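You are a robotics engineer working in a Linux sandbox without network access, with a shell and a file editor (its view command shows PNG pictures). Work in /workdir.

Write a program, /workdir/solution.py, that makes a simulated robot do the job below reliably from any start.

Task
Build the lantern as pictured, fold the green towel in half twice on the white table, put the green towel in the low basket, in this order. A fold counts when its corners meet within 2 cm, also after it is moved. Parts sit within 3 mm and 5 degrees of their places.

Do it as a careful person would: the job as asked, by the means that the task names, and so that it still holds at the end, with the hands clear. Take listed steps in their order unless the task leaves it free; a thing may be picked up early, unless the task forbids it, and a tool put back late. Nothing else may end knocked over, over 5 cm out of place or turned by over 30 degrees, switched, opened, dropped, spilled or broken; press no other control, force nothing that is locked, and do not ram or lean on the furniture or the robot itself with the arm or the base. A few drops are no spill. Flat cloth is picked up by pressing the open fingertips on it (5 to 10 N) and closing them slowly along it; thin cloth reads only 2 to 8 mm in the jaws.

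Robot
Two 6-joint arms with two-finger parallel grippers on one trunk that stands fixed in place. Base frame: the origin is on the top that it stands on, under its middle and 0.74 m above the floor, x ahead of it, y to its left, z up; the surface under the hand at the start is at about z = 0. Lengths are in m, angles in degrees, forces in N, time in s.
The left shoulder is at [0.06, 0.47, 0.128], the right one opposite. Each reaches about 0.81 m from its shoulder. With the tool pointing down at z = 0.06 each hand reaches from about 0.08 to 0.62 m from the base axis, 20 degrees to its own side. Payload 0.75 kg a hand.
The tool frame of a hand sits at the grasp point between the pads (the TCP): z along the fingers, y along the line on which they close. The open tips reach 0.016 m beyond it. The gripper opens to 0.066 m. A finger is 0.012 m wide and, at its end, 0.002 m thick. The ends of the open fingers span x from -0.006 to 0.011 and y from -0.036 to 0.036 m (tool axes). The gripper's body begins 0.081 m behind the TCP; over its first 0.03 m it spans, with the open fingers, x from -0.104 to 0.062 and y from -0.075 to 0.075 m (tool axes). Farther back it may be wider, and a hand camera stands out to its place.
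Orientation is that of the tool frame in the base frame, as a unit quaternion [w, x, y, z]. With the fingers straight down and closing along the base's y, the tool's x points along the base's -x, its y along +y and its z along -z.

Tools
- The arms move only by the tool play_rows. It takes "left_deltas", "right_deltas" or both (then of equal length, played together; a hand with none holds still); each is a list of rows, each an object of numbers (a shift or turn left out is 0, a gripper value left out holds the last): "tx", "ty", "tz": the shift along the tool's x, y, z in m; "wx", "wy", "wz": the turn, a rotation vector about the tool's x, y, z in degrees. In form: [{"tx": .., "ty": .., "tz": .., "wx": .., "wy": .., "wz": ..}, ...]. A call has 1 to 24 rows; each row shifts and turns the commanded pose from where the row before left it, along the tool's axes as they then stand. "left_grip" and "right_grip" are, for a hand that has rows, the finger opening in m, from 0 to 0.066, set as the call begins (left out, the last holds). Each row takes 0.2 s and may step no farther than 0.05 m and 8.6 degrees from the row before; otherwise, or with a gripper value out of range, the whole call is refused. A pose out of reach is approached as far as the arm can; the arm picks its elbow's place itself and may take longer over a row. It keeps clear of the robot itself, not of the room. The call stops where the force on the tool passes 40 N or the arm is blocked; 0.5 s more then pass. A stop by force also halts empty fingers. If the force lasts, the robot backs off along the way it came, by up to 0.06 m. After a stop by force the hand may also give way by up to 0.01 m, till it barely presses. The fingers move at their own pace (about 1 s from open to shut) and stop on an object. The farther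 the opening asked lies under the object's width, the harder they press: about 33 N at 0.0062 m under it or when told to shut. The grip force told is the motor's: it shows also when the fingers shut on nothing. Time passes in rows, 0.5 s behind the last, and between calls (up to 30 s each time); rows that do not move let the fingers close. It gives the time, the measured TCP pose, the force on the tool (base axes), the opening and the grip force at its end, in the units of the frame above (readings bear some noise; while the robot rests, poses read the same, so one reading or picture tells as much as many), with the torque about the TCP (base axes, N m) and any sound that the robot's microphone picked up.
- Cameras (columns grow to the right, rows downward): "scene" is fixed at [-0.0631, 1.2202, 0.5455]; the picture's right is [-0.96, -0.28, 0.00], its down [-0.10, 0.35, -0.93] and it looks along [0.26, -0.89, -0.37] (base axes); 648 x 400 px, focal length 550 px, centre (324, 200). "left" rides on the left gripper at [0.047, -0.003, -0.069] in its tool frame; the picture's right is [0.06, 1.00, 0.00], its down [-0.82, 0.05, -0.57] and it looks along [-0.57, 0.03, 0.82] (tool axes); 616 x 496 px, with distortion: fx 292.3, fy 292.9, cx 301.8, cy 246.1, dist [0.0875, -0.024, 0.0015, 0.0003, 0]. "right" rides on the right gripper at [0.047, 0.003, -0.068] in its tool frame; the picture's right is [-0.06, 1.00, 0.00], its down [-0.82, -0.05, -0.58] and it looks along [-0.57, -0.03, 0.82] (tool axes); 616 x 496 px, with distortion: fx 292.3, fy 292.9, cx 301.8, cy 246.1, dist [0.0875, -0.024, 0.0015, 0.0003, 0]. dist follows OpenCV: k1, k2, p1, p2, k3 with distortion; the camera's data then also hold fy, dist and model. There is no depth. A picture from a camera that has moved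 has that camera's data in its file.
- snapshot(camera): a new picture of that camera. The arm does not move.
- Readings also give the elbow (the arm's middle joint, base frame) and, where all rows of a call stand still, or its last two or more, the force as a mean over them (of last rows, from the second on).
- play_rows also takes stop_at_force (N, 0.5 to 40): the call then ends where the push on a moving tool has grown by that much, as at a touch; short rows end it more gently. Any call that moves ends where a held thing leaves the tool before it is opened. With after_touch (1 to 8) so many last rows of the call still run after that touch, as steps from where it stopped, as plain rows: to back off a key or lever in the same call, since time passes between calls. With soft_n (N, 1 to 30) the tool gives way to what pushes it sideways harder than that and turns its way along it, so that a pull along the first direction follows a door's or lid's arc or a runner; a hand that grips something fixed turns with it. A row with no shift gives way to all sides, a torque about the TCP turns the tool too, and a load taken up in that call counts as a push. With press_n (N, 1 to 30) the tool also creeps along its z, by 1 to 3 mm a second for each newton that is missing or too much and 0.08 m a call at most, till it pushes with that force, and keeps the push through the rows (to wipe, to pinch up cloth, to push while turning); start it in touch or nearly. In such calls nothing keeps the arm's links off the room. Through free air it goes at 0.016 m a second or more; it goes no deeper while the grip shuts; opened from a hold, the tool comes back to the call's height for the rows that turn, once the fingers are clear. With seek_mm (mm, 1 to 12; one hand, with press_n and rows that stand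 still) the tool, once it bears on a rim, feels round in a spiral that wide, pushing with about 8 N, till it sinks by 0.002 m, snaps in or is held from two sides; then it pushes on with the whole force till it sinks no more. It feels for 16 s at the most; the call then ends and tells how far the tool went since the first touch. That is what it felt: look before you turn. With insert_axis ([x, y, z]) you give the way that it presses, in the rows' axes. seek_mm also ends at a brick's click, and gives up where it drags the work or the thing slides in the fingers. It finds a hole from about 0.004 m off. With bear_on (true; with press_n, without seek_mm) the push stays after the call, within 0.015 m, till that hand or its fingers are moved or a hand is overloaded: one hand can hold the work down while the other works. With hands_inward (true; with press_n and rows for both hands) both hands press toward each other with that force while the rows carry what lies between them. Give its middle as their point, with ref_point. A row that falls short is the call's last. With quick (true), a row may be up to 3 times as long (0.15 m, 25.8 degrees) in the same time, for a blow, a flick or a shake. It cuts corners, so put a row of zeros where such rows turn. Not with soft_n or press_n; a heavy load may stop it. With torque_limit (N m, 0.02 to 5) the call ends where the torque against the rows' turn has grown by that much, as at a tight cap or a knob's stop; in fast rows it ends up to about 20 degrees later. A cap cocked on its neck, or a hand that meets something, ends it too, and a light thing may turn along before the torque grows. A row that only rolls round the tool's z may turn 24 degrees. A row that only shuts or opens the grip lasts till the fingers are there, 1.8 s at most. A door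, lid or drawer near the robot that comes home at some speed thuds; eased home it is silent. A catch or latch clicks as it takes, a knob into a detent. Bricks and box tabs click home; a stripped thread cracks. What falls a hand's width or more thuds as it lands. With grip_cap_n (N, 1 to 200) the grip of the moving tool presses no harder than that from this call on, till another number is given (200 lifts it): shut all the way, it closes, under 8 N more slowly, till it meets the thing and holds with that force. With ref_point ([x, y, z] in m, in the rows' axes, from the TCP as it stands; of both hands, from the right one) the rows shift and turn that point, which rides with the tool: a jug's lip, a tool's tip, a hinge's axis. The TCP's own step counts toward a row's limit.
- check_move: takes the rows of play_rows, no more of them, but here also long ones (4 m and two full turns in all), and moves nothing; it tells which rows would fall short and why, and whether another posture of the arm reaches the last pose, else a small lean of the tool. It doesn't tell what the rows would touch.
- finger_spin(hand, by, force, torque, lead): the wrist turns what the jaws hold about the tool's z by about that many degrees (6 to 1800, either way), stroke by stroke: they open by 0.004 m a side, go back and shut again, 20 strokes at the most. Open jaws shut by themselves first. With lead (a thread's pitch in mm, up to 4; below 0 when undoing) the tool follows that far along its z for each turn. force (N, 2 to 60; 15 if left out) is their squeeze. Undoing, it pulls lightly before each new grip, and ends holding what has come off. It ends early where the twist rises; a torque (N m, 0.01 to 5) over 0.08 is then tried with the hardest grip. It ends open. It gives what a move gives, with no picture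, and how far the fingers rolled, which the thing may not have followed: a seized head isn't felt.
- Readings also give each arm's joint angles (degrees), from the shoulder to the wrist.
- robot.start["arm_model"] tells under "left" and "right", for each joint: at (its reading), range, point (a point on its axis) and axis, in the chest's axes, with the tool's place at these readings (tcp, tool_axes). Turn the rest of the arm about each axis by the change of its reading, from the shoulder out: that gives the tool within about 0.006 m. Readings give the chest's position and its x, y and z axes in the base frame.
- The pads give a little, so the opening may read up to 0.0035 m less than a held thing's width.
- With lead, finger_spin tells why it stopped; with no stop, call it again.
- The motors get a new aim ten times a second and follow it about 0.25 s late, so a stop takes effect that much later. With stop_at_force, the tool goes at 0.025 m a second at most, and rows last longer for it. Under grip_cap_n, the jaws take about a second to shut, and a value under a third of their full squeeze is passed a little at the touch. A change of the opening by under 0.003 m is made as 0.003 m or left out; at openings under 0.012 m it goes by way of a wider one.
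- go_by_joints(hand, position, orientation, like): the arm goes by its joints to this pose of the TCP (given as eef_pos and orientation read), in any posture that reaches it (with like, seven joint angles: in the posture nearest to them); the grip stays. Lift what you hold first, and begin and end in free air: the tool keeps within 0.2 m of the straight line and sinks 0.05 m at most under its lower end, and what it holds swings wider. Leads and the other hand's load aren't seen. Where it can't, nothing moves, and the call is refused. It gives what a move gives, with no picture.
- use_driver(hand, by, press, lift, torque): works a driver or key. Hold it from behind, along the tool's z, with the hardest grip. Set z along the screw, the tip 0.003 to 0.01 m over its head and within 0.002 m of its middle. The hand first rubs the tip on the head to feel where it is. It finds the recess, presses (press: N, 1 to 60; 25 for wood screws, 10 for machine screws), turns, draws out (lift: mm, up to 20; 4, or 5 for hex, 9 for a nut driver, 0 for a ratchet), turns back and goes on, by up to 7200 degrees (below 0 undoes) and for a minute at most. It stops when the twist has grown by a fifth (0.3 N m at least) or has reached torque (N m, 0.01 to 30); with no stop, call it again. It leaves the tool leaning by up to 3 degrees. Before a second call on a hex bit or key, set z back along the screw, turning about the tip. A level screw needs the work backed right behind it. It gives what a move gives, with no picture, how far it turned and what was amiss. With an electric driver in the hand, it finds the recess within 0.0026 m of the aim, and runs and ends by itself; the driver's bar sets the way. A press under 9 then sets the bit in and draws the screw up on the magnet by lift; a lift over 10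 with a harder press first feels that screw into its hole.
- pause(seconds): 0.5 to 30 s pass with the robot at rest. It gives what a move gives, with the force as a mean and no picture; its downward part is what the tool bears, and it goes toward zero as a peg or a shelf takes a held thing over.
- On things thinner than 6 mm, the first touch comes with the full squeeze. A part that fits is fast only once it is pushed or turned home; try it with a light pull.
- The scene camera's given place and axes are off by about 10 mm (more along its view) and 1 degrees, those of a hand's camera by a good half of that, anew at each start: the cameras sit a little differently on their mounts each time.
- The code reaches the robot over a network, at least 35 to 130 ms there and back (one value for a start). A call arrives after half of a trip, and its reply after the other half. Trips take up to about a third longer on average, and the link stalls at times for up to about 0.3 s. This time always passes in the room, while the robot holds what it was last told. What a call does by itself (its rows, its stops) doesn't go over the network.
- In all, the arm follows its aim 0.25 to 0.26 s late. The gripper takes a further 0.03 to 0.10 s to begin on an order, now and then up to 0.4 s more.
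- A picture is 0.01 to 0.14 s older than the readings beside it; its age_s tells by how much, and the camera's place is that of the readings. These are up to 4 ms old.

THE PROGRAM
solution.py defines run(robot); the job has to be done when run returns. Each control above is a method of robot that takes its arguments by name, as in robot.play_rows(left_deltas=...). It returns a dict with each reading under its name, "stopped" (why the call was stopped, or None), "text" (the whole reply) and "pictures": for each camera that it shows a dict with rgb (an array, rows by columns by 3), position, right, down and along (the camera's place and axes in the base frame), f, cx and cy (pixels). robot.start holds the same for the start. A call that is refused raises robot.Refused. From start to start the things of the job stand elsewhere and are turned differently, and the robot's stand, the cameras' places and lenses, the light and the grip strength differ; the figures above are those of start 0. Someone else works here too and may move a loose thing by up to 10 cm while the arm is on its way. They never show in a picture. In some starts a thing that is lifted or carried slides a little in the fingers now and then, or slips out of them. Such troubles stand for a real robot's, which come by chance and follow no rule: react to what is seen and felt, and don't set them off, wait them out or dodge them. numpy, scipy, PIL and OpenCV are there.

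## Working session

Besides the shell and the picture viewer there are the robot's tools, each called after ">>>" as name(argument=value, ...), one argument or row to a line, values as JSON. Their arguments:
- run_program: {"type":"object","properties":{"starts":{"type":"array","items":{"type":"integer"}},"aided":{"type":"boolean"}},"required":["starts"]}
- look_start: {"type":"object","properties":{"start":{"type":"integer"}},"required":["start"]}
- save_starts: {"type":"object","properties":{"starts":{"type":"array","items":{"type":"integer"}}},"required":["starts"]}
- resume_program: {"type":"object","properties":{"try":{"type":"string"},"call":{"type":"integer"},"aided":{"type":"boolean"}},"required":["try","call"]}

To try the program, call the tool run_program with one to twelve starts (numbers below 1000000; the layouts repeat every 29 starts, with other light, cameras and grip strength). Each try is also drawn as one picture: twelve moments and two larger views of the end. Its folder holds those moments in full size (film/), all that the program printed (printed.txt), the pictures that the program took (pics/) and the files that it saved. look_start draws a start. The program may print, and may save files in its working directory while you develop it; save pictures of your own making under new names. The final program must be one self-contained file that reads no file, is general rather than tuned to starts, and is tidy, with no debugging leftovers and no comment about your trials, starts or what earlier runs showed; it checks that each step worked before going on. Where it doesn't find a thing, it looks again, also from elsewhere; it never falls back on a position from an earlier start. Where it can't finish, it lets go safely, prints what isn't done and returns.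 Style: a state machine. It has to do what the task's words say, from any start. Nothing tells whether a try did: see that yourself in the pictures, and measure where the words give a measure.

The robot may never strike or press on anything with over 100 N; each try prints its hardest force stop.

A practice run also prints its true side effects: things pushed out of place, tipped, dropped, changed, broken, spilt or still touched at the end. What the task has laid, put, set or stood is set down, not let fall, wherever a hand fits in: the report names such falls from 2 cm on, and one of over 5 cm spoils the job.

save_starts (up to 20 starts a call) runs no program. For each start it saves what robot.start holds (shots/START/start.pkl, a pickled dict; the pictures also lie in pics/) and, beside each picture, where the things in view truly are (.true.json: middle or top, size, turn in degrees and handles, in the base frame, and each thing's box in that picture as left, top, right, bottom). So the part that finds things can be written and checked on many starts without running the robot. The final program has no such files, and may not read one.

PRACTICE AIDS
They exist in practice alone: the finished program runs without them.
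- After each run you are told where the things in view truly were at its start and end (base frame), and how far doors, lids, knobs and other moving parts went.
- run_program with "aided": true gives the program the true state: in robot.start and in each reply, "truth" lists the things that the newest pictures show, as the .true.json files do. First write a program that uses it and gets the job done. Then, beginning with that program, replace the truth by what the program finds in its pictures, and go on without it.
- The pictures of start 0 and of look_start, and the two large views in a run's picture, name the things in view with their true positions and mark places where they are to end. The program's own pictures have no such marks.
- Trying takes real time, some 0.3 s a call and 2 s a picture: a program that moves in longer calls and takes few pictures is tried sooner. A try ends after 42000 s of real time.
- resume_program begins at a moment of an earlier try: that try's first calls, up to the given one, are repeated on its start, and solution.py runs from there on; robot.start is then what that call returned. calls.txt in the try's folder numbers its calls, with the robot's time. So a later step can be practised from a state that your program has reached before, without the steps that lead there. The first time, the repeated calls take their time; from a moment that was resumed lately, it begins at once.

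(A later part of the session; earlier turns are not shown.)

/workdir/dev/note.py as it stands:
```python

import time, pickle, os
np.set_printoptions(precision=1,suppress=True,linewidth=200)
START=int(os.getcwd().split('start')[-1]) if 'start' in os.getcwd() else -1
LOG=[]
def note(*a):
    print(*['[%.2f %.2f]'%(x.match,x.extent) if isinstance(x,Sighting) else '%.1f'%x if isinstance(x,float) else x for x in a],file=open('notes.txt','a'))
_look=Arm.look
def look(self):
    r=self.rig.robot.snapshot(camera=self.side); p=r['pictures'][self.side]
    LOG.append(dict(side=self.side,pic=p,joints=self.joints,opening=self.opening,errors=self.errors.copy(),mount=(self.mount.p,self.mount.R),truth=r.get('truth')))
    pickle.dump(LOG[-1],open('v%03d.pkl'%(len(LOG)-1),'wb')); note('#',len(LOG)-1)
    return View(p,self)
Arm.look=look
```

```bash
cd /workdir; ls; wc -l src/*; cat mk.sh; cat src/70_towel.py
```

```text
dev
mk.sh
out
pics
runs
shots
solution.py
src
start0
   105 src/10_geometry.py
   159 src/20_camera.py
   249 src/30_arm.py
   278 src/40_parts.py
   440 src/50_lantern.py
   182 src/60_cloth.py
   460 src/70_towel.py
   168 src/90_job.py
  2041 total
#!/bin/bash
# usage: mk.sh [python lines]  builds the practice solution.py from src/*, the practice hooks and the given lines
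cd /workdir; (cat src/*.py dev/note.py dev/hooks.py; for x in "$@"; do if [ -f "$x" ]; then cat "$x"; else echo "$x"; fi; done) > solution.py; python3 -c "import ast;ast.parse(open('/workdir/solution.py').read())" && wc -l solution.py


# ---------------------------------------------------------------- handling the towel

LOOKOUTS = [(0.35, 0.1, 0.0), (0.35, -0.2, 0.0), (0.35, -0.45, 0.0), (0.35, 0.35, 0.0)]
INSET = 0.018                              # how far from its tip the fingers take a corner
CORNER_OPENING = 0.058
# How far the hands aim beyond their goals and beside them. The inner layers of the second fold come out longer
# than the outer ones; the first fold is laid aside by half of that, so that both pairs of corners share it.
FIRST_AIM, SECOND_AIM = {"left": (0.024, 0.007), "right": (0.028, 0.007)}, {"left": (0.007, -0.004)}
ASIDE = [0.05, -0.04]
SCOOP = {1: 0, 2: 1, 4: 1}
EMPTY = 0.001                              # fingers that shut farther than this hold no cloth


def within_reach(arm, tips, R):
    """The hand with its fingertips at a point, leaning away from the shoulder as far as that takes."""
    for lean in range(0, 61):
        pose = tips_at(tips, turned(direction(arm.bearing(tips) - 90) * lean) @ R)
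        joints = arm.joints_for(pose)
        if joints is not None and joints[2] > 36:
            return pose
    raise Trouble(f"the {arm.side} hand cannot reach {tips.round(3)}")


def at_ease(arm, *poses):
    """Whether the arm reaches these poses with some way left in every joint."""
    joints = [arm.joints_for(pose, margin=4) for pose in poses]
    return all(q is not None and q[2] > 36 for q in joints)


def track(arm, stops):
    """Rows that take the fingertips through these (point, axes, number of rows)."""
    last, path = Pose(arm.target.outward(TIPS), arm.target.R), []
    for point, R, count in stops:
        goal = Pose(point, within_reach(arm, point, R).R)
        between = [last.toward(goal, (i + 1) / count) for i in range(count)]
        path += [arm.needs(within_reach(arm, pose.p, pose.R)) for pose in between]
        last = goal
    return path


def rise_angle(layers, opening):
    """The lean at which one fingertip stands on the table and the other on so many layers."""
    return np.degrees(np.arcsin(layers * 0.0035 / opening))


class Pinch:
    """A hand's hold on an edge of the towel: the outer finger stands on the table beside it, the inner one on the cloth."""

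    def __init__(self, arm, inward, facing, aside, opening):
        self.arm, self.inward, self.opening = arm, inward, opening
        self.along, self.across = direction(inward), direction(inward + 90)
        self.facing = facing               # where the camera looks, from the inward heading
        self.aside = aside                 # how far the hold is from the corner, along `across`
        self.depth = opening - 0.005       # how far from the edge the inner finger stands
        self.nod = 0.0

    def axes(self, lean, nod=0.0):
        """The hand with its fingertips leaning inward, and by `nod` the way that the camera looks."""
        return turned(-self.across * lean) @ hand_axes(self.inward + self.facing, nod)

    def fingertip(self, pose, opening):
        """The tip of the inner finger."""
        return pose.outward(TIPS) + pose.R[:, 1] * np.sign(pose.R[:, 1] @ self.along) * opening / 2


class Hands:
    """What the two hands can do with cloth: look at it, slide it, take it, carry it and let it go."""

    def __init__(self, rig, lantern):
        self.rig, self.left, self.right = rig, rig.left, rig.right
        self.lantern, self.basket = lantern, None
        self.paths, self.summit = {}, 0    # the carry under way, and the row from which it goes on rather than back

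    def other(self, arm):
        return self.right if arm is self.left else self.left

    def nearer_arm(self, point):
        return self.left if point[1] > 0 else self.right

    def room(self, arm, pose, opening=OPEN):
        """How far the hand in this pose stays from the other hand, the lantern, the trunk, the basket and the table's back."""
        points, others = pose.outward(hand_hull(opening)), self.other(arm).target.outward(hand_hull(0.0))
        posts = np.array([(*self.lantern[:2], FOOT.radius, SEAT[CROWN] + CROWN.height), (0, 0, 0.05, 0.5)])
        return min(np.linalg.norm(points[:, None] - others, axis=2).min() - 0.025, clearance(points, posts),
                   self.basket.clearance(points) - 0.004, (0.545 + 0.3 * points[:, 2] - points[:, 0]).min())

    def reach(self, arm, pose, opening=OPEN):
        """Goes to a pose over the lantern and the basket, or just over the towel if it is near."""
        arm.travel(pose, 0.07 if length((arm.target.p - pose.p)[:2]) < 0.08 else 0.15, opening)

    def park(self, arm):
        bearing = -35 if arm is self.left else 35
        pose = Pose(at_height(arm.shoulder + direction(bearing) * 0.2, 0.22), hand_axes(bearing))
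        if length(arm.target.p - pose.p) > 0.02:
            arm.travel(pose, 0.15, OPEN)

    def camera_over(self, arm, spot, yaw, height, lean=0):
        """The hand with its camera at this height and the spot in the part of the picture that the fingers leave free."""
        for lean in range(lean, 50, 2):
            R = hand_axes(yaw, lean)
            eye = at_height(spot, height) - direction(yaw) * height * np.tan(np.radians(lean + 14))
            pose = Pose(eye - R @ arm.mount.p, R)
            if arm.reaches(pose) and arm.needs(pose)[2] > 34:
                return pose
        raise Trouble(f"the {arm.side} hand cannot look at {spot.round(3)}")

    def look_at(self, spot):
        arm = self.nearer_arm(spot)
        self.park(self.other(arm))
        arm.travel(self.camera_over(arm, spot, arm.bearing(spot), 0.32), 0.15, OPEN)
        return arm.look()

    def inspect(self, arm, corner, slack=0.035):
        """Looks closely at a corner of the towel; gives that of the uppermost layer and that of the outline."""
        ways = []
        for aside in (0, -20, 20, -40, 40, -60, 60):
            for lean in (14, 6):
                try:
                    pose = self.camera_over(arm, corner.tip, corner.inward + aside, 0.165, lean)
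                except Trouble:
                    continue
                ways += [pose] if self.room(arm, pose) > 0.015 else []
        self.reach(arm, ways[0] if ways else self.camera_over(arm, corner.tip, arm.bearing(corner.tip), 0.2))
        view = arm.look()
        lowest = Corner(at_height(corner.tip, level(1)), corner.inward)
        return find_corner(view, corner, slack), find_corner(view, lowest, slack, uppermost=False)

    def settle(self, arm, point, R, opening=None):
        """Brings the fingertips to rest at a point in free air, from above."""
        for attempt in range(5):
            arm.play(arm.ease_down(tips_at(point, R), 0.005), opening)
            if length(arm.tips - point) < 0.0012:
                break

    def touch(self, arm, point, R, opening=None):
        """Lowers the fingertips till they bear on something near this point; gives their height."""
        self.settle(arm, point + UP * 0.013, R, opening)
        for height in point[2] + np.arange(0.003, -0.016, -0.0015):
            arm.move(tips_at(at_height(point, height), R), step=0.003, free=False)
            if arm.tips[2] > height + 0.002:
                return arm.tips[2]
        raise Trouble("the fingers find nothing to rest on")

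    def slide(self, grip, goal, turn, layers):
        """Slides and turns the towel by pressing the open fingertips on it."""
        def poses(yaw, lean, z):
            return [tips_at(at_height(grip + (goal - grip) * share, z), hand_axes(yaw + turn * share, lean)) for share in np.linspace(0, 1, 7)]

        ways = [(lean + abs(wrapped(yaw + turn / 2 - arm.bearing(grip))) / 10, arm, yaw, lean)
                for arm in (self.left, self.right) for yaw in heading(goal - grip) + np.array([0, 180]) for lean in range(0, 46, 3)
                if at_ease(arm, *poses(yaw, lean, 0.0), *poses(yaw, lean, 0.06))]
        if not ways:
            raise Trouble("the towel is out of reach")
        _, arm, yaw, lean = min(ways, key=lambda way: way[0])
        self.park(self.other(arm))
        self.reach(arm, poses(yaw, lean, 0.06)[0])
        height = self.touch(arm, at_height(grip, layers * LAYER), hand_axes(yaw, lean)) - 0.0035
        arm.move(*poses(yaw, lean, height), step=0.008, free=False)
        note("slid", arm.side, lean, grip / MM, (goal - grip) / MM, turn, (arm.tips - goal) / MM, arm.force)
        arm.move(arm.target.shifted(UP * 0.05), step=0.01)

    def way_to(self, arm, corner):
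        """The hand's axes for a corner: the fingers close across it, and lean only along it."""
        ways = []
        for half_turn in (0, 180):
            for skew in range(-15, 16, 5):
                for lean in range(-21, 46, 3):
                    poses = [tips_at(corner.inset(INSET) + UP * z, hand_axes(corner.inward + half_turn + skew, lean)) for z in (0, 0.05)]
                    if at_ease(arm, *poses):
                        room = min(0.02, *(self.room(arm, pose, CORNER_OPENING) for pose in poses))
                        awkward = abs(lean) * (2 if lean < 0 else 1) + 1.5 * abs(skew) + half_turn / 10 + abs(arm.needs(poses[0])[5]) / 10
                        ways += [(awkward - 2 * room / MM, poses[0].R, room, half_turn, skew, lean)] if room > 0 else []
        if not ways:
            raise Trouble("a corner of the towel is out of reach")
        note("way", arm.side, *min(ways, key=lambda way: way[0])[2:])
        return min(ways, key=lambda way: way[0])[1]

    def take(self, arm, corner, below=0):
        """Takes a corner from above: one that lies within the towel, or one with so many layers right under it."""
        for attempt in range(2):
            R = self.way_to(arm, corner)
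            self.reach(arm, tips_at(corner.inset(INSET) + UP * 0.05, R))
            guess, corner = corner, find_corner(arm.look(), corner, 0.04)
            if corner is None:
                raise Trouble("a corner of the towel is not where it was")
            if length(corner.tip - guess.tip) < 0.025 and abs(wrapped(corner.inward - guess.inward)) < 15:
                break
        place, beside = corner.inset(INSET), at_height(corner.inset(-0.025), 0)
        under = self.touch(arm, beside if below else at_height(place, LAYER), R, CORNER_OPENING) + below * LAYER
        self.settle(arm, at_height(place, under + 0.02), R)
        for height in under + np.array([0.0045, 0.0032, 0.002]):       # the fingers shut just clear of the cloth below
            path = arm.line(tips_at(at_height(place, height + 0.0005), R), step=0.002)
            arm.play([None] * 3 * (arm.opening < 0.02) + path, CORNER_OPENING, free=False)
            if arm.tips[2] > height + 0.0005:
                arm.move(arm.target.shifted(UP * (height - arm.tips[2])), step=0.0015, free=False)
            at = arm.tips - at_height(place, under)
            arm.hold_still(5, grip=0)
            note("take", arm.side, "touch", under / MM, "shut", at / MM, "lean", 180 - Pose(R=R).tilt(), "w", arm.opening / MM)
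            if arm.opening > EMPTY:
                return corner
        raise Trouble("the fingers have missed the towel")

    def straddle(self, pinch, corner, layers):
        """Sets the open fingers astride the edge beside a corner and presses them down."""
        arm, height = pinch.arm, level((layers + 1) // 2)
        leans = [rise_angle(layers, opening) for opening in (pinch.opening, 0.006 + 0.004 * layers)]
        for attempt in range(2):
            lookout = at_height(corner.tip, 0.08) + pinch.across * np.clip(pinch.aside, -0.02, 0.02) + pinch.along * 0.01
            place = at_height(corner.tip, 0) + pinch.across * pinch.aside
            nods = [nod for nod in range(-30, 31, 3) if at_ease(arm, tips_at(lookout, pinch.axes(leans[0], nod)), *(
                tips_at(place + pinch.along * inward, pinch.axes(lean, nod)) for inward, lean in zip((0.01, pinch.depth), leans)))]
            if not nods:
                raise Trouble("an edge of the towel is out of reach")
            pinch.nod = min(nods, key=abs)
            R = pinch.axes(leans[0], pinch.nod)
            self.reach(arm, tips_at(lookout, R))
            view = arm.look()
            guess, corner = corner, find_corner(view, Corner(at_height(corner.tip, height), corner.inward), 0.035, uppermost=False)
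            if corner is None:
                raise Trouble("a corner of the towel is not where it was")
            if length((corner.tip - guess.tip)[:2]) < 0.025:
                break
        edge = at_height(corner.tip, 0) + pinch.across * pinch.aside
        rim = Pose(edge, about_z(pinch.inward)).inward(np.pad(Spread([view], height).rim, ((0, 0), (0, 1))))
        rim = rim[(np.abs(rim[:, 1]) < 0.008) & (np.abs(rim[:, 0]) < 0.02), 0]
        edge += pinch.along * (rim.mean() - 0.001 if len(rim) else 0.0)
        middle = edge + pinch.along * (pinch.depth - pinch.opening / 2)
        touch = self.touch(arm, middle + UP * layers * 0.002, R, pinch.opening)
        give = 0.007 * length((middle - arm.shoulder)[:2])             # the arm is the softer the farther it reaches
        arm.move(tips_at(at_height(middle, touch - give), R), step=0.002, free=False)
        pinch.depth, pinch.aside = (arm.tips - edge) @ pinch.along + pinch.opening / 2, (arm.tips - corner.tip) @ pinch.across
        note("pinch", arm.side, "off", (edge - corner.tip) @ pinch.along / MM, "touch", touch / MM, "a", pinch.depth / MM, "side", pinch.aside / MM, arm.force)

    def shut(self, pinches, layers):
        """Shuts the fingers in stages. The inner one pins the layers, the outer one scoops along the table."""
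        pins = {pinch: pinch.fingertip(pinch.arm.target, pinch.opening) for pinch in pinches}
        narrowest = 0.006 + 0.004 * layers
        for opening in [*np.linspace(pinches[0].opening, narrowest, 4)[1:], 0] if SCOOP[layers] else []:
            for attempt in range(3):
                paths = {}
                for pinch, pin in pins.items():
                    pose = Pose(R=pinch.axes(rise_angle(layers, max(opening, narrowest)), pinch.nod))
                    pose = pose.shifted(pin - pinch.fingertip(pose, opening or 0.003 * layers))
                    paths[pinch.arm] = pinch.arm.line(pose, step=0.007) + [None] * (1 if opening else 3)
                try:
                    self.rig.play(paths, dict.fromkeys(paths, opening), free=False)
                    break
                except Slip:               # the loose cloth between the fingers comes and goes
                    continue
        if not SCOOP[layers]:
            self.rig.play({p.arm: [None] * 5 for p in pinches}, {p.arm: 0 for p in pinches}, free=False)
        note("shut", *[pinch.arm.opening / MM for pinch in pinches])
        if any(pinch.arm.opening < EMPTY * layers ** 1.3 for pinch in pinches):
            raise Trouble("the fingers have missed the towel")

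    def carry(self, stops, summit, free=False):
        """Moves the hands together through their stops; after so many of these there is no way back."""
        self.paths = {arm: [arm.aim] + track(arm, stops[arm]) for arm in stops}
        self.summit = sum(stop[2] for stop in next(iter(stops.values()))[:summit])
        note("room", *[min(self.room(a, a.true_pose(q), 0.005) for q in p[len(p) // 2:]) / MM for a, p in self.paths.items()])
        self.rig.play({arm: path[1:] for arm, path in self.paths.items()}, {}, free=free)
        note("carried", *[(arm.tips - stops[arm][-1][0]) / MM for arm in stops], *[arm.opening / MM for arm in stops])
        self.paths = {}

    def release(self, *arms, opening=0.04, away=UP * 0.05):
        self.rig.play({arm: [None] * 4 for arm in arms}, {arm: opening for arm in arms}, free=False)
        self.rig.play({arm: track(arm, [(arm.target.outward(TIPS) + away, arm.target.R, 5)]) for arm in arms}, {})

    def let_go(self):
        """Ends a carry that was cut short, at its nearer end, and opens the hands there."""
        paths, self.paths = self.paths, {}
        if any(EMPTY < arm.opening < 0.03 for arm in paths):
            row = int(np.mean([np.abs(np.array(path) - arm.joints).sum(1).argmin() for arm, path in paths.items()]))
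            self.rig.play({arm: path[row:] if row > self.summit else path[row:0:-1] for arm, path in paths.items()}, {}, free=False)
        shut = [arm for arm in (self.left, self.right) if arm.opening < 0.03]
        if shut:
            self.release(*shut)


class Towel:
    """The towel's part of the job. The first fold goes from far to near, the second from left to right."""

    def __init__(self, rig, lantern):
        self.hands, self.left, self.right = Hands(rig, lantern), rig.left, rig.right; self.rig = rig
        self.spread = None                 # the towel as last seen
        self.size = None                   # of the open towel
        self.folds = 0
        self.goals = {}                    # the corners on which each hand has laid its own
        self.tops = {}                     # and its own, as they were seen to lie there
        self.pinch = None                  # the hold by which the folded towel is carried

    def find_basket(self):
        hands = self.hands
        for spot in ([hands.basket.middle] if hands.basket else []) + sorted(np.array(LOOKOUTS), key=lambda spot: spot[1]):
            views = [hands.look_at(spot)]
            basket = find_basket(views, spot, 3)
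            if basket:
                views += [hands.look_at(basket.middle + direction(basket.turn) * end) for end in (-0.12, 0.06)]
                basket = find_basket(views, basket.middle, 4, basket.turn + np.arange(-9, 9.1, 1))
            if basket:
                hands.basket = basket
                return
        raise Trouble("the basket is not in sight")

    def look_over(self):
        """Looks till the towel's whole outline has been seen, and tells from its size how often it is folded."""
        views, spots = [], ([self.spread.middle] if self.spread else []) + list(np.array(LOOKOUTS))
        while spots and len(views) < 10:
            views.append(self.hands.look_at(spots.pop(0)))
            spread = Spread(views, level(min(self.folds + 1, 2)))
            if spread.area > 0.01 and len(spread.unseen) < 8:
                self.spread = spread.measure()
                self.size = self.size or spread.depth * spread.width
                self.folds = int(np.clip(round(np.log2(self.size / (spread.depth * spread.width))), 0, 2))
                note("spread", self.folds, spread.area * 1e4, spread.middle[:2] / MM, spread.turn, *[c.tip[:2] / MM for c in spread.corners])
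                return spread
            if spread.area > 0.01:
                crowd = (np.linalg.norm(spread.unseen[:, None] - spread.unseen, axis=2) < 0.1).sum(1)
                spots.insert(0, at_height(spread.unseen[crowd.argmax()], 0))
        raise Trouble("the towel is not wholly in sight")

    def flaps(self):
        """The corners that lie turned over on the open towel, each with the place where it belongs."""
        flaps = [(self.spread.flap(corner), corner.tip) for corner in self.spread.corners]
        return [(flap, place) for flap, place in flaps if flap]

    def turn_back(self, corners, below=0):
        """Each hand takes a corner and lays it out flat at its place."""
        stops = {}
        for arm, (corner, place) in corners.items():
            start = self.hands.take(arm, corner, below).tip
            way, half, R = unit(at_height(place - start, 0)), length(place - start) / 2, arm.target.R
            stops[arm] = [(at_height(start + way * (half - 0.015), max(half - 0.025, 0.035)), R, 6 + 3 * below),
                          (at_height(place - way * min(0.065, 0.8 * half), 0.035), turned(np.cross(UP, way) * 15) @ R, 7 + 3 * below)]
        self.hands.carry(stops, 1)
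        self.hands.release(*stops)

    def open_flap(self):
        corner, place = self.flaps()[-1]
        arm = self.left if place[1] > self.spread.middle[1] else self.right
        self.hands.park(self.hands.other(arm))
        self.turn_back({arm: (corner, place)})

    def open_fold(self):
        spread = self.spread
        back = direction(spread.turn) * 2 * spread.depth if self.folds == 1 else direction(spread.turn + 90) * 2 * spread.width
        self.turn_back({arm: (top, top.tip + back + unit(back) * 0.04) for arm, top in self.tops.items()}, self.folds)

    def place(self):
        """Where the towel's middle should lie for the next step: in reach, and clear of the basket and the lantern."""
        basket, half = self.hands.basket, self.spread.width / 2
        rim = basket.frame.outward(np.array([[-1, 1, 0], [1, 1, 0]]) * [basket.LENGTH / 2, basket.WIDTH / 2, 0])[:, 1].max()
        right_end = max(min(-0.16, self.hands.lantern[1] - 0.11 - 2 * half), rim + 0.065)
        return np.array([(0.325, 0.275, 0.275)[self.folds], right_end + half, 0.0])

    def out_of_place(self):
        off = np.abs(self.place() - self.spread.middle)[:2]
        return (off > ((0.015, 0.015), (0.045, 0.025), (0.07, 0.05))[self.folds]).any() or abs(self.spread.turn) > (8, 12, 25)[self.folds]

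    def slide(self):
        place, middle, turn = self.place(), self.spread.middle, -self.spread.turn
        way = place - middle
        if length(way) < 0.03 and abs(turn) > 5:                   # it is turned by drawing one end aside
            way = direction(self.spread.turn + 90) * np.sign(way[1])
        grip = middle if self.folds == 2 else self.spread.leading_spot(way, 0.038)
        self.hands.slide(grip, place + about_z(turn) @ (grip - middle), turn, 2 ** self.folds)
        self.spread.middle = place

    def fold(self, pinches, corners, goals, span, aim, lean):
        """Pinches an edge beside its corners, lifts it upright, sights the goals again and lays it down on them."""
        hands, layers = self.hands, 2 ** self.folds
        for pinch, corner in zip(pinches, corners):
            hands.straddle(pinch, corner, layers)
        arms, rows = [pinch.arm for pinch in pinches], int(span / 0.035)
        hands.shut(pinches, layers); tr(self, '')
        self.goals = {pinch.arm: Corner(goal.tip - pinch.along * pinch.opening / 3 * (1 - SCOOP[layers]), goal.inward) for pinch, goal in zip(pinches, goals)}

        def stop(pinch, height, lean, rows, back=0.0, nod=0.0):
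            """The fingertips with so much of the cloth hanging from them, the rest lying where it belongs."""
            height = min(height, span / 2 - pinch.depth)
            place = (at_height(self.goals[pinch.arm].tip, height + 0.002 + 0.006 * layers) + pinch.across * (pinch.aside + aim[pinch.arm.side][1])
                     + pinch.along * (aim[pinch.arm.side][0] - pinch.depth - height - back))
            return place, pinch.axes(lean, nod), rows

        hands.carry({pinch.arm: [(at_height(pinch.arm.tips, 0.025) + pinch.along * 0.015, pinch.arm.target.R, 3),
                                 stop(pinch, span, 12, rows, 0.01, -12 * self.folds)] for pinch in pinches}, 2, free=True)
        for pinch in pinches:
            expected = self.goals[pinch.arm]
            goal = self.goals[pinch.arm] = find_corner(pinch.arm.look(), expected, 0.04, uppermost=False) or expected
            note("goal", pinch.arm.side, (goal.tip - expected.tip)[:2] / MM)
        hands.carry({pinch.arm: [stop(pinch, span, 10, 2), stop(pinch, 0.05, -0.6 * lean, rows),
                                 stop(pinch, 0.015 + 0.005 * layers, -lean, 5)] for pinch in pinches}, 0)
        hands.release(*arms, opening=0.03, away=pinches[0].along * 0.04 + UP * 0.035)

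    def fold_once(self):
        near_right, far_right, far_left, near_left = self.spread.corners
        inward = self.spread.turn + 180
        pinches = [Pinch(self.right, inward, -90, -0.018, 0.045), Pinch(self.left, inward, 90, 0.018, 0.045)]
        self.fold(pinches, (far_right, far_left), (near_right, near_left), self.spread.depth, FIRST_AIM, 35)

    def fold_twice(self):
        near_right, _, _, near_left = self.spread.corners
        self.hands.park(self.right)
        self.fold([Pinch(self.left, self.spread.turn - 90, 90, ASIDE[0], 0.055)], [near_left], [near_right], self.spread.width, SECOND_AIM, 10)

    def misfit(self):
        """How far the uppermost corners lie from those below; one that doesn't show is taken to lie where it was sighted."""
        near_right, _, _, near_left = self.spread.corners
        corners = {self.right: near_right, self.left: near_left} if self.folds == 1 else {self.left: near_right}
        self.hands.park(self.right)
        gaps, self.tops = [], {}
        for arm, corner in corners.items():
            top, outline = self.hands.inspect(arm, Corner(at_height(corner.tip, level(2 * self.folds)), corner.inward))
            if top is None or outline is None:
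                raise Trouble("a corner of the fold is not to be seen")
            self.tops[arm] = top
            gaps += [length((top.tip - lower.tip)[:2]) for lower in (outline, self.goals.get(arm, outline))]
            note("misfit", arm.side, (top.tip - outline.tip)[:2] / MM, (top.tip - self.goals.get(arm, outline).tip)[:2] / MM)
        self.goals = {}
        return max(gaps)

    def pick_up(self):
        """Takes all four layers by their open end, beside the corners, and lifts them till they hang free."""
        hands, arm = self.hands, self.right
        hands.park(self.left)
        self.pinch = pinch = Pinch(arm, self.spread.turn + 90, -90, ASIDE[1], OPEN)
        hands.straddle(pinch, self.spread.corners[0], 4)
        hands.shut([pinch], 4); tr(self, '')
        hands.carry({arm: [(at_height(arm.tips, z) + pinch.along * inward, pinch.axes(lean, pinch.nod), rows)
                           for inward, z, lean, rows in ((0.025, 0.065, 30, 5), (0.075, 0.22, 12, 8), (0.075, 0.33, 12, 4))]}, 3, free=True)

    def lay_in(self):
        """Sights the basket again, lets the towel's lower end down at its far end and draws the rest toward the near end."""
        hands, arm = self.hands, self.right
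        centred = self.spread.depth / 2 + self.pinch.aside

        def over_basket(x, y, z, rows):
            return hands.basket.frame.outward(np.array([x, y, z])), Pinch(arm, hands.basket.turn, -90, 0, 0).axes(12), rows

        views = []
        for x, y, rows in ((0.0, 0.13, 16), (0.08, 0.06, 4), (-0.08, 0.06, 5)):
            hands.carry({arm: [over_basket(x, y, 0.33, rows)]}, 0, free=True)
            views.append(arm.look())
            seen = find_basket(views, hands.basket.middle, 4, hands.basket.turn + np.arange(-30, 31, 1.5))
            if seen:
                hands.basket = seen if length(seen.middle - hands.basket.middle) > 0.015 else hands.basket
                break
        hands.carry({arm: [over_basket(x, centred * share, z, rows) for x, share, z, rows in (
            (0.04, 0.25, 0.33, 6), (0.13, 0.25, 0.235, 7), (0.09, 0.3, 0.195, 4), (0.01, 0.5, 0.115, 6), (-0.08, 0.75, 0.04, 6),
            (-0.095, 0.75, 0.024, 3))]}, 0); tr(self, '')
        hands.release(arm, opening=0.05, away=UP * 0.1)

    def lies_in_basket(self):
        basket = self.hands.basket
        spread = Spread([self.hands.look_at(basket.middle + direction(basket.turn) * end) for end in (-0.1, 0.04)], 0.025)
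        beyond = np.abs(basket.frame.inward(np.pad(spread.rim, ((0, 0), (0, 1))))[:, :2]) - [basket.LENGTH / 2, basket.WIDTH / 2]
        note("inside", spread.area * 1e4, beyond.max(0) / MM)
        return spread.area > 0.02 and beyond.max() < 0.008
```

```bash
cd /workdir; cat src/90_job.py; cat src/60_cloth.py
```

```text
# ---------------------------------------------------------------- the job

class Job:
    """The state machine. Each state does one step and names the next; trouble leads to its fallback state."""

    FALLBACK = {"survey": "survey", "place_foot": "put_back", "pick_part": "put_back", "fit_part": "put_back",
                "check_part": "put_back", "put_back": "put_back", "find_basket": "find_basket"}
    PATIENCE = 10                          # setbacks allowed for one part or one fold
    TOLERANCE = 0.02                       # how far apart the corners of a fold may lie

    def __init__(self, robot):
        self.rig = Rig(robot)
        self.lantern, self.towel = Lantern(self.rig), None
        self.state, self.setbacks, self.attempts = "survey", 0, 0
        self.parts = list(PARTS)           # still to be put in place
        self.carried = False               # whether the part in turn has been over the lantern
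        self.good_folds, self.in_basket = 0, False

    def step(self):
        try:
            self.state = getattr(self, self.state)()
        except (Trouble, self.rig.robot.Refused) as trouble:
            print(f"{self.state}: {trouble}")
            note("TROUBLE", trouble)
            self.setbacks += 4 if self.state == "survey" else 1
            if self.state == "finish":
                self.state = None
            else:
                self.state = self.FALLBACK.get(self.state, "let_go") if self.setbacks <= self.PATIENCE else "finish"

    def park(self, arm, bearing, reach=0.24):
        arm.travel(Pose(at_height(arm.shoulder + direction(bearing) * reach, 0.24), hand_axes(bearing)), 0.2, OPEN)

    def survey(self):
        self.park(self.rig.right, 40)
        self.lantern.survey()
        self.park(self.rig.left, 0)
        self.lantern.calibrate_other_arm(self.rig.right)
        self.park(self.rig.right, 40)
        return "place_foot"

    def next_part(self):
        self.parts.pop(0)
        self.setbacks, self.carried = 0, False
        return "pick_part" if self.parts else "find_basket"

    def place_foot(self):
        site = self.lantern.site()
        if length((site - self.lantern.places[FOOT])[:2]) > 0.01:
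            self.lantern.pick(FOOT)
            self.lantern.set_down(FOOT, site)
            if not self.lantern.find_foot(self.rig.left.look(), 0.006):
                raise Trouble("the foot does not stand where it was set down")
        return self.next_part()

    def pick_part(self):
        self.lantern.pick(self.parts[0])
        return "fit_part"

    def fit_part(self):
        self.carried = True
        self.lantern.fit(self.parts[0])
        return "check_part"

    def check_part(self):
        self.carried = False
        if not self.lantern.is_seated(self.parts[0]):
            raise Trouble(f"the {self.parts[0].name} does not sit in its place")
        self.lantern.accept(self.parts[0])
        return self.next_part()

    def put_back(self):
        fallen = self.carried and not self.lantern.is_holding()
        self.lantern.put_back(self.parts[0])
        self.carried = fallen
        if self.lantern.foot_lost:
            self.lantern.look_for(FOOT)
        if self.parts[0] is FOOT:
            return "place_foot"
        return "check_part" if fallen else "pick_part"

    def find_basket(self):
        self.towel = self.towel or Towel(self.rig, self.lantern.places[FOOT])
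        self.towel.find_basket()
        return "look_at_towel"

    def look_at_towel(self):
        towel = self.towel
        towel.look_over()
        self.good_folds = min(self.good_folds, towel.folds)
        if towel.folds > self.good_folds:
            return "check_fold"
        if towel.folds == 0 and towel.flaps():
            return "open_flap"
        return "slide_towel" if towel.out_of_place() else ("fold_once", "fold_twice", "pick_up_towel")[towel.folds]

    def attempt(self, action):
        """Does something to the towel, unless that has been tried too often."""
        self.attempts += 1
        if self.attempts > self.PATIENCE:
            self.setbacks = self.PATIENCE
            raise Trouble("the towel does not do as it should")
        action()

    def open_flap(self):
        self.attempt(self.towel.open_flap)
        return "look_at_towel"

    def slide_towel(self):
        self.attempt(self.towel.slide)
        return "look_at_towel"

    def fold_once(self):
        self.attempt(self.towel.fold_once)
        return "look_at_towel"

    def fold_twice(self):
        self.attempt(self.towel.fold_twice)
        return "look_at_towel"

    def check_fold(self):
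        if self.towel.misfit() > self.TOLERANCE:
            print("check_fold: the corners do not meet")
            return "open_fold"
        self.good_folds, self.setbacks, self.attempts = self.towel.folds, 0, 0
        return "slide_towel" if self.towel.out_of_place() else ("fold_twice", "pick_up_towel")[self.good_folds - 1]

    def open_fold(self):
        self.attempt(self.towel.open_fold)
        return "look_at_towel"

    def pick_up_towel(self):
        self.attempt(self.towel.pick_up)
        return "lay_in_basket"

    def lay_in_basket(self):
        self.towel.lay_in()
        return "check_basket"

    def check_basket(self):
        self.in_basket = self.towel.lies_in_basket()
        if not self.in_basket:
            print("check_basket: the towel does not lie within the basket")
        return "finish"

    def let_go(self):
        self.towel.hands.let_go()
        return "look_at_towel"

    def finish(self):
        """Frees both hands, takes them out of the way and tells what is left undone."""
        undone = [f"the lantern's {shape.name} is not in its place" for shape in self.parts]
        undone += ["the towel is not folded twice"] * (self.good_folds < 2) + ["the towel is not in the basket"] * (not self.in_basket)
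        print("Not done: " + "; ".join(undone) if undone else "Done.")
        if self.towel:
            self.towel.hands.let_go()
        elif self.lantern.held is not None:
            self.lantern.put_back(self.parts[0])
        self.park(self.rig.left, -20)
        self.park(self.rig.right, 20)


def run(robot):
    job = Job(robot)
    while job.state:
        job.step()


# ---------------------------------------------------------------- finding the towel and the basket

LAYER = 0.005                              # what each layer of the towel adds to its height


def level(layers):
    """Height of the uppermost of so many layers."""
    return layers * LAYER - 0.002


def cloth_from_above(view, chart, z):
    """On a chart: how much each place looks like the towel, its brightness, and where the view shows it."""
    light, valid = view.from_above(chart, z)
    light = light * view.white / view.white[1] / view.arm.tint + 0.002
    green = np.log(light[..., 1] / light[..., 0]) + 0.5 * np.log(light[..., 1] / light[..., 2])
    return np.float32(np.clip((green - 0.15) / 0.25, 0, 1)), np.float32(np.log(light[..., 1] + 0.01)), np.float32(valid)


def slid(image, cells):
    """The image as it is so many cells farther on."""
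    return cv2.warpAffine(image, np.float32([[1, 0, -cells[1]], [0, 1, -cells[0]]]), image.shape[::-1])


def line_mean(image, along, start, end):
    """The mean of an image along a line from each of its cells."""
    half = int(max(abs(start), abs(end))) + 1
    kernel = np.zeros((2 * half + 1, 2 * half + 1), np.float32)
    np.add.at(kernel, tuple(np.int32(np.round(half + np.outer(along[:2], np.linspace(start, end, 200))))), 1 / 200)
    return cv2.filter2D(image, -1, kernel, borderType=cv2.BORDER_CONSTANT)


class Corner:
    """A corner of the cloth, with the heading from its tip into the cloth."""

    def __init__(self, tip, inward, score=0.0):
        self.tip, self.inward, self.score = np.array(tip, float), inward, score

    def inset(self, depth):
        return self.tip + direction(self.inward) * depth


def find_corner(view, guess, slack, uppermost=True, side_length=0.06):
    """The corner near a guess: that of the uppermost layer, whose edges cast thin shadows, or that of the outline."""
    step = MM if slack < 0.05 else 2 * MM
    chart = Chart(guess.tip - slack - side_length - 0.02, guess.tip + slack + side_length + 0.02, step)
    green, bright, valid = cloth_from_above(view, chart, guess.tip[2])
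    scores, headings = [], []
    for side in (1, -1):
        angles, rays = guess.inward + side * 45 + np.arange(-24, 25, 3), []
        for angle in angles:
            along, out = direction(angle), direction(angle + side * 90) * MM / step
            greens, brights = (line_mean(image, along, -0.004 / step, 0.004 / step) for image in (green, bright))
            inside, outside = slid(greens, -2.5 * out), slid(greens, 2.5 * out)
            edge = inside - outside
            if uppermost:
                shadow = slid(brights, 2 * out)
                depth = np.minimum(slid(brights, -2 * out), slid(brights, 11 * out) + 0.02) - shadow
                edge = 0.6 * edge + inside * outside * depth / (np.abs(depth) + 0.08)
            shown = np.float32(slid(valid, -6 * out) + slid(valid, 11 * out) > 1.99)
            total, count = (line_mean(np.float32(image), along, 0.003 / step, side_length / step) for image in (edge * shown, shown))
            rays.append(total / (count + 0.15) * 1.15 - 0.003 * abs(angle - angles.mean()))
        scores.append(np.max(rays, axis=0))
        headings.append(angles[np.argmax(rays, axis=0)])
    away = np.linalg.norm(chart.points(guess.tip[2]) - guess.tip, axis=2) / slack
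    merit = np.where((away < 1) & (valid > 0), scores[0] + scores[1] + 0.5 * np.minimum(*scores) - 0.15 * away, -1)
    cell = np.unravel_index(merit.argmax(), merit.shape)
    score = min(scores[0][cell], scores[1][cell])
    note("corner", chart.place(cell) / MM, headings[0][cell], headings[1][cell], "%.2f %.2f" % (scores[0][cell], scores[1][cell]))
    if merit[cell] < 0 or score < 0.38:
        return None
    return Corner(at_height(chart.place(cell), guess.tip[2]), (headings[0][cell] + headings[1][cell]) / 2, score)


class Spread:
    """The towel's outline in some views, and the four-sided figure that it fills or would fill if it lay open."""

    def __init__(self, views, z):
        self.chart = chart = Chart((0.0, -0.62), (0.72, 0.62), 0.002)
        seen, green = np.zeros((2, *chart.shape))
        for view in views:
            cloth, _, valid = cloth_from_above(view, chart, z)
            weight = valid * (view.camera.p[2] / np.sum((chart.points() - view.camera.p) ** 2, axis=2)) ** 2
            seen, green = seen + weight, green + weight * cloth
        mask = cv2.morphologyEx(np.uint8(green > 0.5 * seen), cv2.MORPH_OPEN, disc(2))
        count, labels, stats, _ = cv2.connectedComponentsWithStats(mask)
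        areas = np.r_[0, stats[1:, cv2.CC_STAT_AREA]] * chart.step ** 2
        self.mask, self.area, self.z = np.uint8(labels == areas.argmax()), areas.max(), z
        cells = max(cv2.findContours(self.mask, cv2.RETR_EXTERNAL, cv2.CHAIN_APPROX_NONE)[0], key=len)[:, 0, ::-1]
        self.rim = chart.place(cells)
        self.unseen = self.rim[cv2.erode(np.uint8(seen > 0), disc(3))[tuple(cells.T)] == 0]

    def measure(self):
        """Finds the corners, the middle, the heading of the sides that run away from the robot, and the size."""
        self.corners = self.four_sides(self.z)
        for corner in self.corners:
            outermost = self.rim[(self.rim @ direction(corner.inward)[:2]).argmin()]
            if self.flap(corner) is None and length(outermost - corner.tip[:2]) < 0.035:
                corner.tip = at_height(outermost, self.z) - direction(corner.inward) * 0.003
        a, b, c, d = (at_height(corner.tip, 0) for corner in self.corners)
        self.middle, self.turn = (a + b + c + d) / 4, heading(b + c - a - d + np.cross(c + d - a - b, UP))
        self.depth, self.width = length(b + c - a - d) / 2, length(c + d - a - b) / 2
        return self

    def leading_spot(self, way, margin):
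        """The place on the towel that lies foremost when it slides this way, a margin inside its rim."""
        inside = cv2.distanceTransform(self.mask, cv2.DIST_L2, 5) * self.chart.step
        spots = self.middle + unit(way) * np.arange(0, 0.3, 0.005)[:, None]
        return spots[np.flatnonzero(np.r_[True, self.chart.lookup(inside, spots)[1:] >= margin]).max()]

    def four_sides(self, z):
        """The corners in turn: near right, far right, far left, near left."""
        tangents = np.roll(self.rim, -6, 0) - np.roll(self.rim, 6, 0)
        facing = np.degrees(np.arctan2(tangents[:, 1], tangents[:, 0])) - 90
        turn = max(range(-44, 46), key=lambda t: np.exp(-(((facing - t + 45) % 90 - 45) / 8) ** 2).sum() * (1 - abs(t) / 200))
        sides = []
        for nominal in turn + np.array([180, 270, 0, 90]):
            lines = []
            for angle in nominal + np.arange(-18, 19):
                normal = direction(angle)[:2]
                offsets = self.rim[np.abs(wrapped(facing - angle)) < 25] @ normal
                support = (np.abs(offsets - offsets[:, None]) < 0.003).sum(1)
                lines += [(support.max(), angle, offsets[support == support.max()].mean())] if len(offsets) else []
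            if not lines:
                raise Trouble("the towel's outline has no four sides")
            sides.append(max(lines)[1:])
        return [Corner(at_height(np.linalg.solve([direction(a)[:2], direction(b)[:2]], [s, t]), z), a + wrapped(b - a) / 2 + 180)
                for (a, s), (b, t) in zip(sides, sides[1:] + sides[:1])]

    def flap(self, corner):
        """Where a corner should lie that has been turned over onto the towel; None if it lies out flat."""
        nearest = self.rim[np.linalg.norm(self.rim - corner.tip[:2], axis=1).argmin()]
        if length(nearest - corner.tip[:2]) < 0.025:
            return None
        crease = self.rim[np.linalg.norm(self.rim - nearest, axis=1) < 0.7 * length(nearest - corner.tip[:2])]
        normal = at_height(np.linalg.svd(crease - crease.mean(0), full_matrices=False)[2][1], 0)
        depth = (at_height(crease.mean(0), 0) - corner.tip) @ normal
        tip = corner.tip + normal * 2 * depth
        return Corner(at_height(tip, level(2)), 2 * heading(normal) + 180 - corner.inward)


class Basket:
    """The low wire basket: the middle of its floor and the heading of its long sides."""

    LENGTH, WIDTH, HEIGHT = 0.368, 0.188, 0.068    # of its rim
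    FLOOR = 0.005

    def __init__(self, middle, turn):
        self.frame, self.middle, self.turn = Pose(middle, about_z(turn)), middle, turn

    def clearance(self, points):
        beyond = np.abs(self.frame.inward(points)) - [self.LENGTH / 2, self.WIDTH / 2, self.HEIGHT]
        return np.where(beyond.max(1) > 0, np.linalg.norm(np.maximum(beyond, 0), axis=1), beyond.max(1)).min()


def find_basket(views, near, sides_needed, turns=np.arange(-90, 90, 1.5)):
    """The basket near a place, by the dark wire of its rim; None unless so many of its sides show."""
    chart = Chart(near - 0.42, near + 0.42, 0.003)
    wire, seen = np.zeros((2, *chart.shape), np.float32)
    for view in views:
        light, valid = view.from_above(chart, Basket.HEIGHT)
        bright = np.log(light[..., 1] + 0.02)
        valid = cv2.erode(np.uint8(valid & ~(cv2.morphologyEx(np.uint8(is_green(light)), cv2.MORPH_OPEN, disc(3)) > 0)), disc(2))
        wire += valid * np.clip(cv2.morphologyEx(bright, cv2.MORPH_BLACKHAT, disc(3)), 0, 1.2) * np.clip(1.5 - 5 * light[..., 1], 0, 1)
        seen += valid
    shown = np.float32(seen > 0)
    wire = blurred(wire / np.maximum(seen, 1), 0.6)
    best = (0.0, None, None)
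    for turn in turns:
        sides = []
        for angle, long, apart in ((turn, Basket.LENGTH, Basket.WIDTH), (turn + 90, Basket.WIDTH, Basket.LENGTH)):
            half, out = (long / 2 - 0.015) / chart.step, direction(angle + 90) / chart.step
            total, count = (line_mean(image, direction(angle), -half, half) for image in (wire, shown))
            line = total / (count + 0.1)
            sides += [slid(line, out * way * apart / 2) - 0.5 * slid(line, out * way * (apart / 2 + 0.009)) for way in (1, -1)]
        merit = np.mean(sides, axis=0) + np.sort(sides, axis=0)[-sides_needed]
        if merit.max() > best[0]:
            cell = np.unravel_index(merit.argmax(), merit.shape)
            best = (merit.max(), Basket(at_height(chart.place(cell), 0), turn), sorted(side[cell] for side in sides))
    note("basket", best[1] and best[1].middle / MM, best[1] and best[1].turn, np.array(best[2] or [0]) * 100)
    return best[1] if best[1] and best[2][-sides_needed] > 0.3 else None
```

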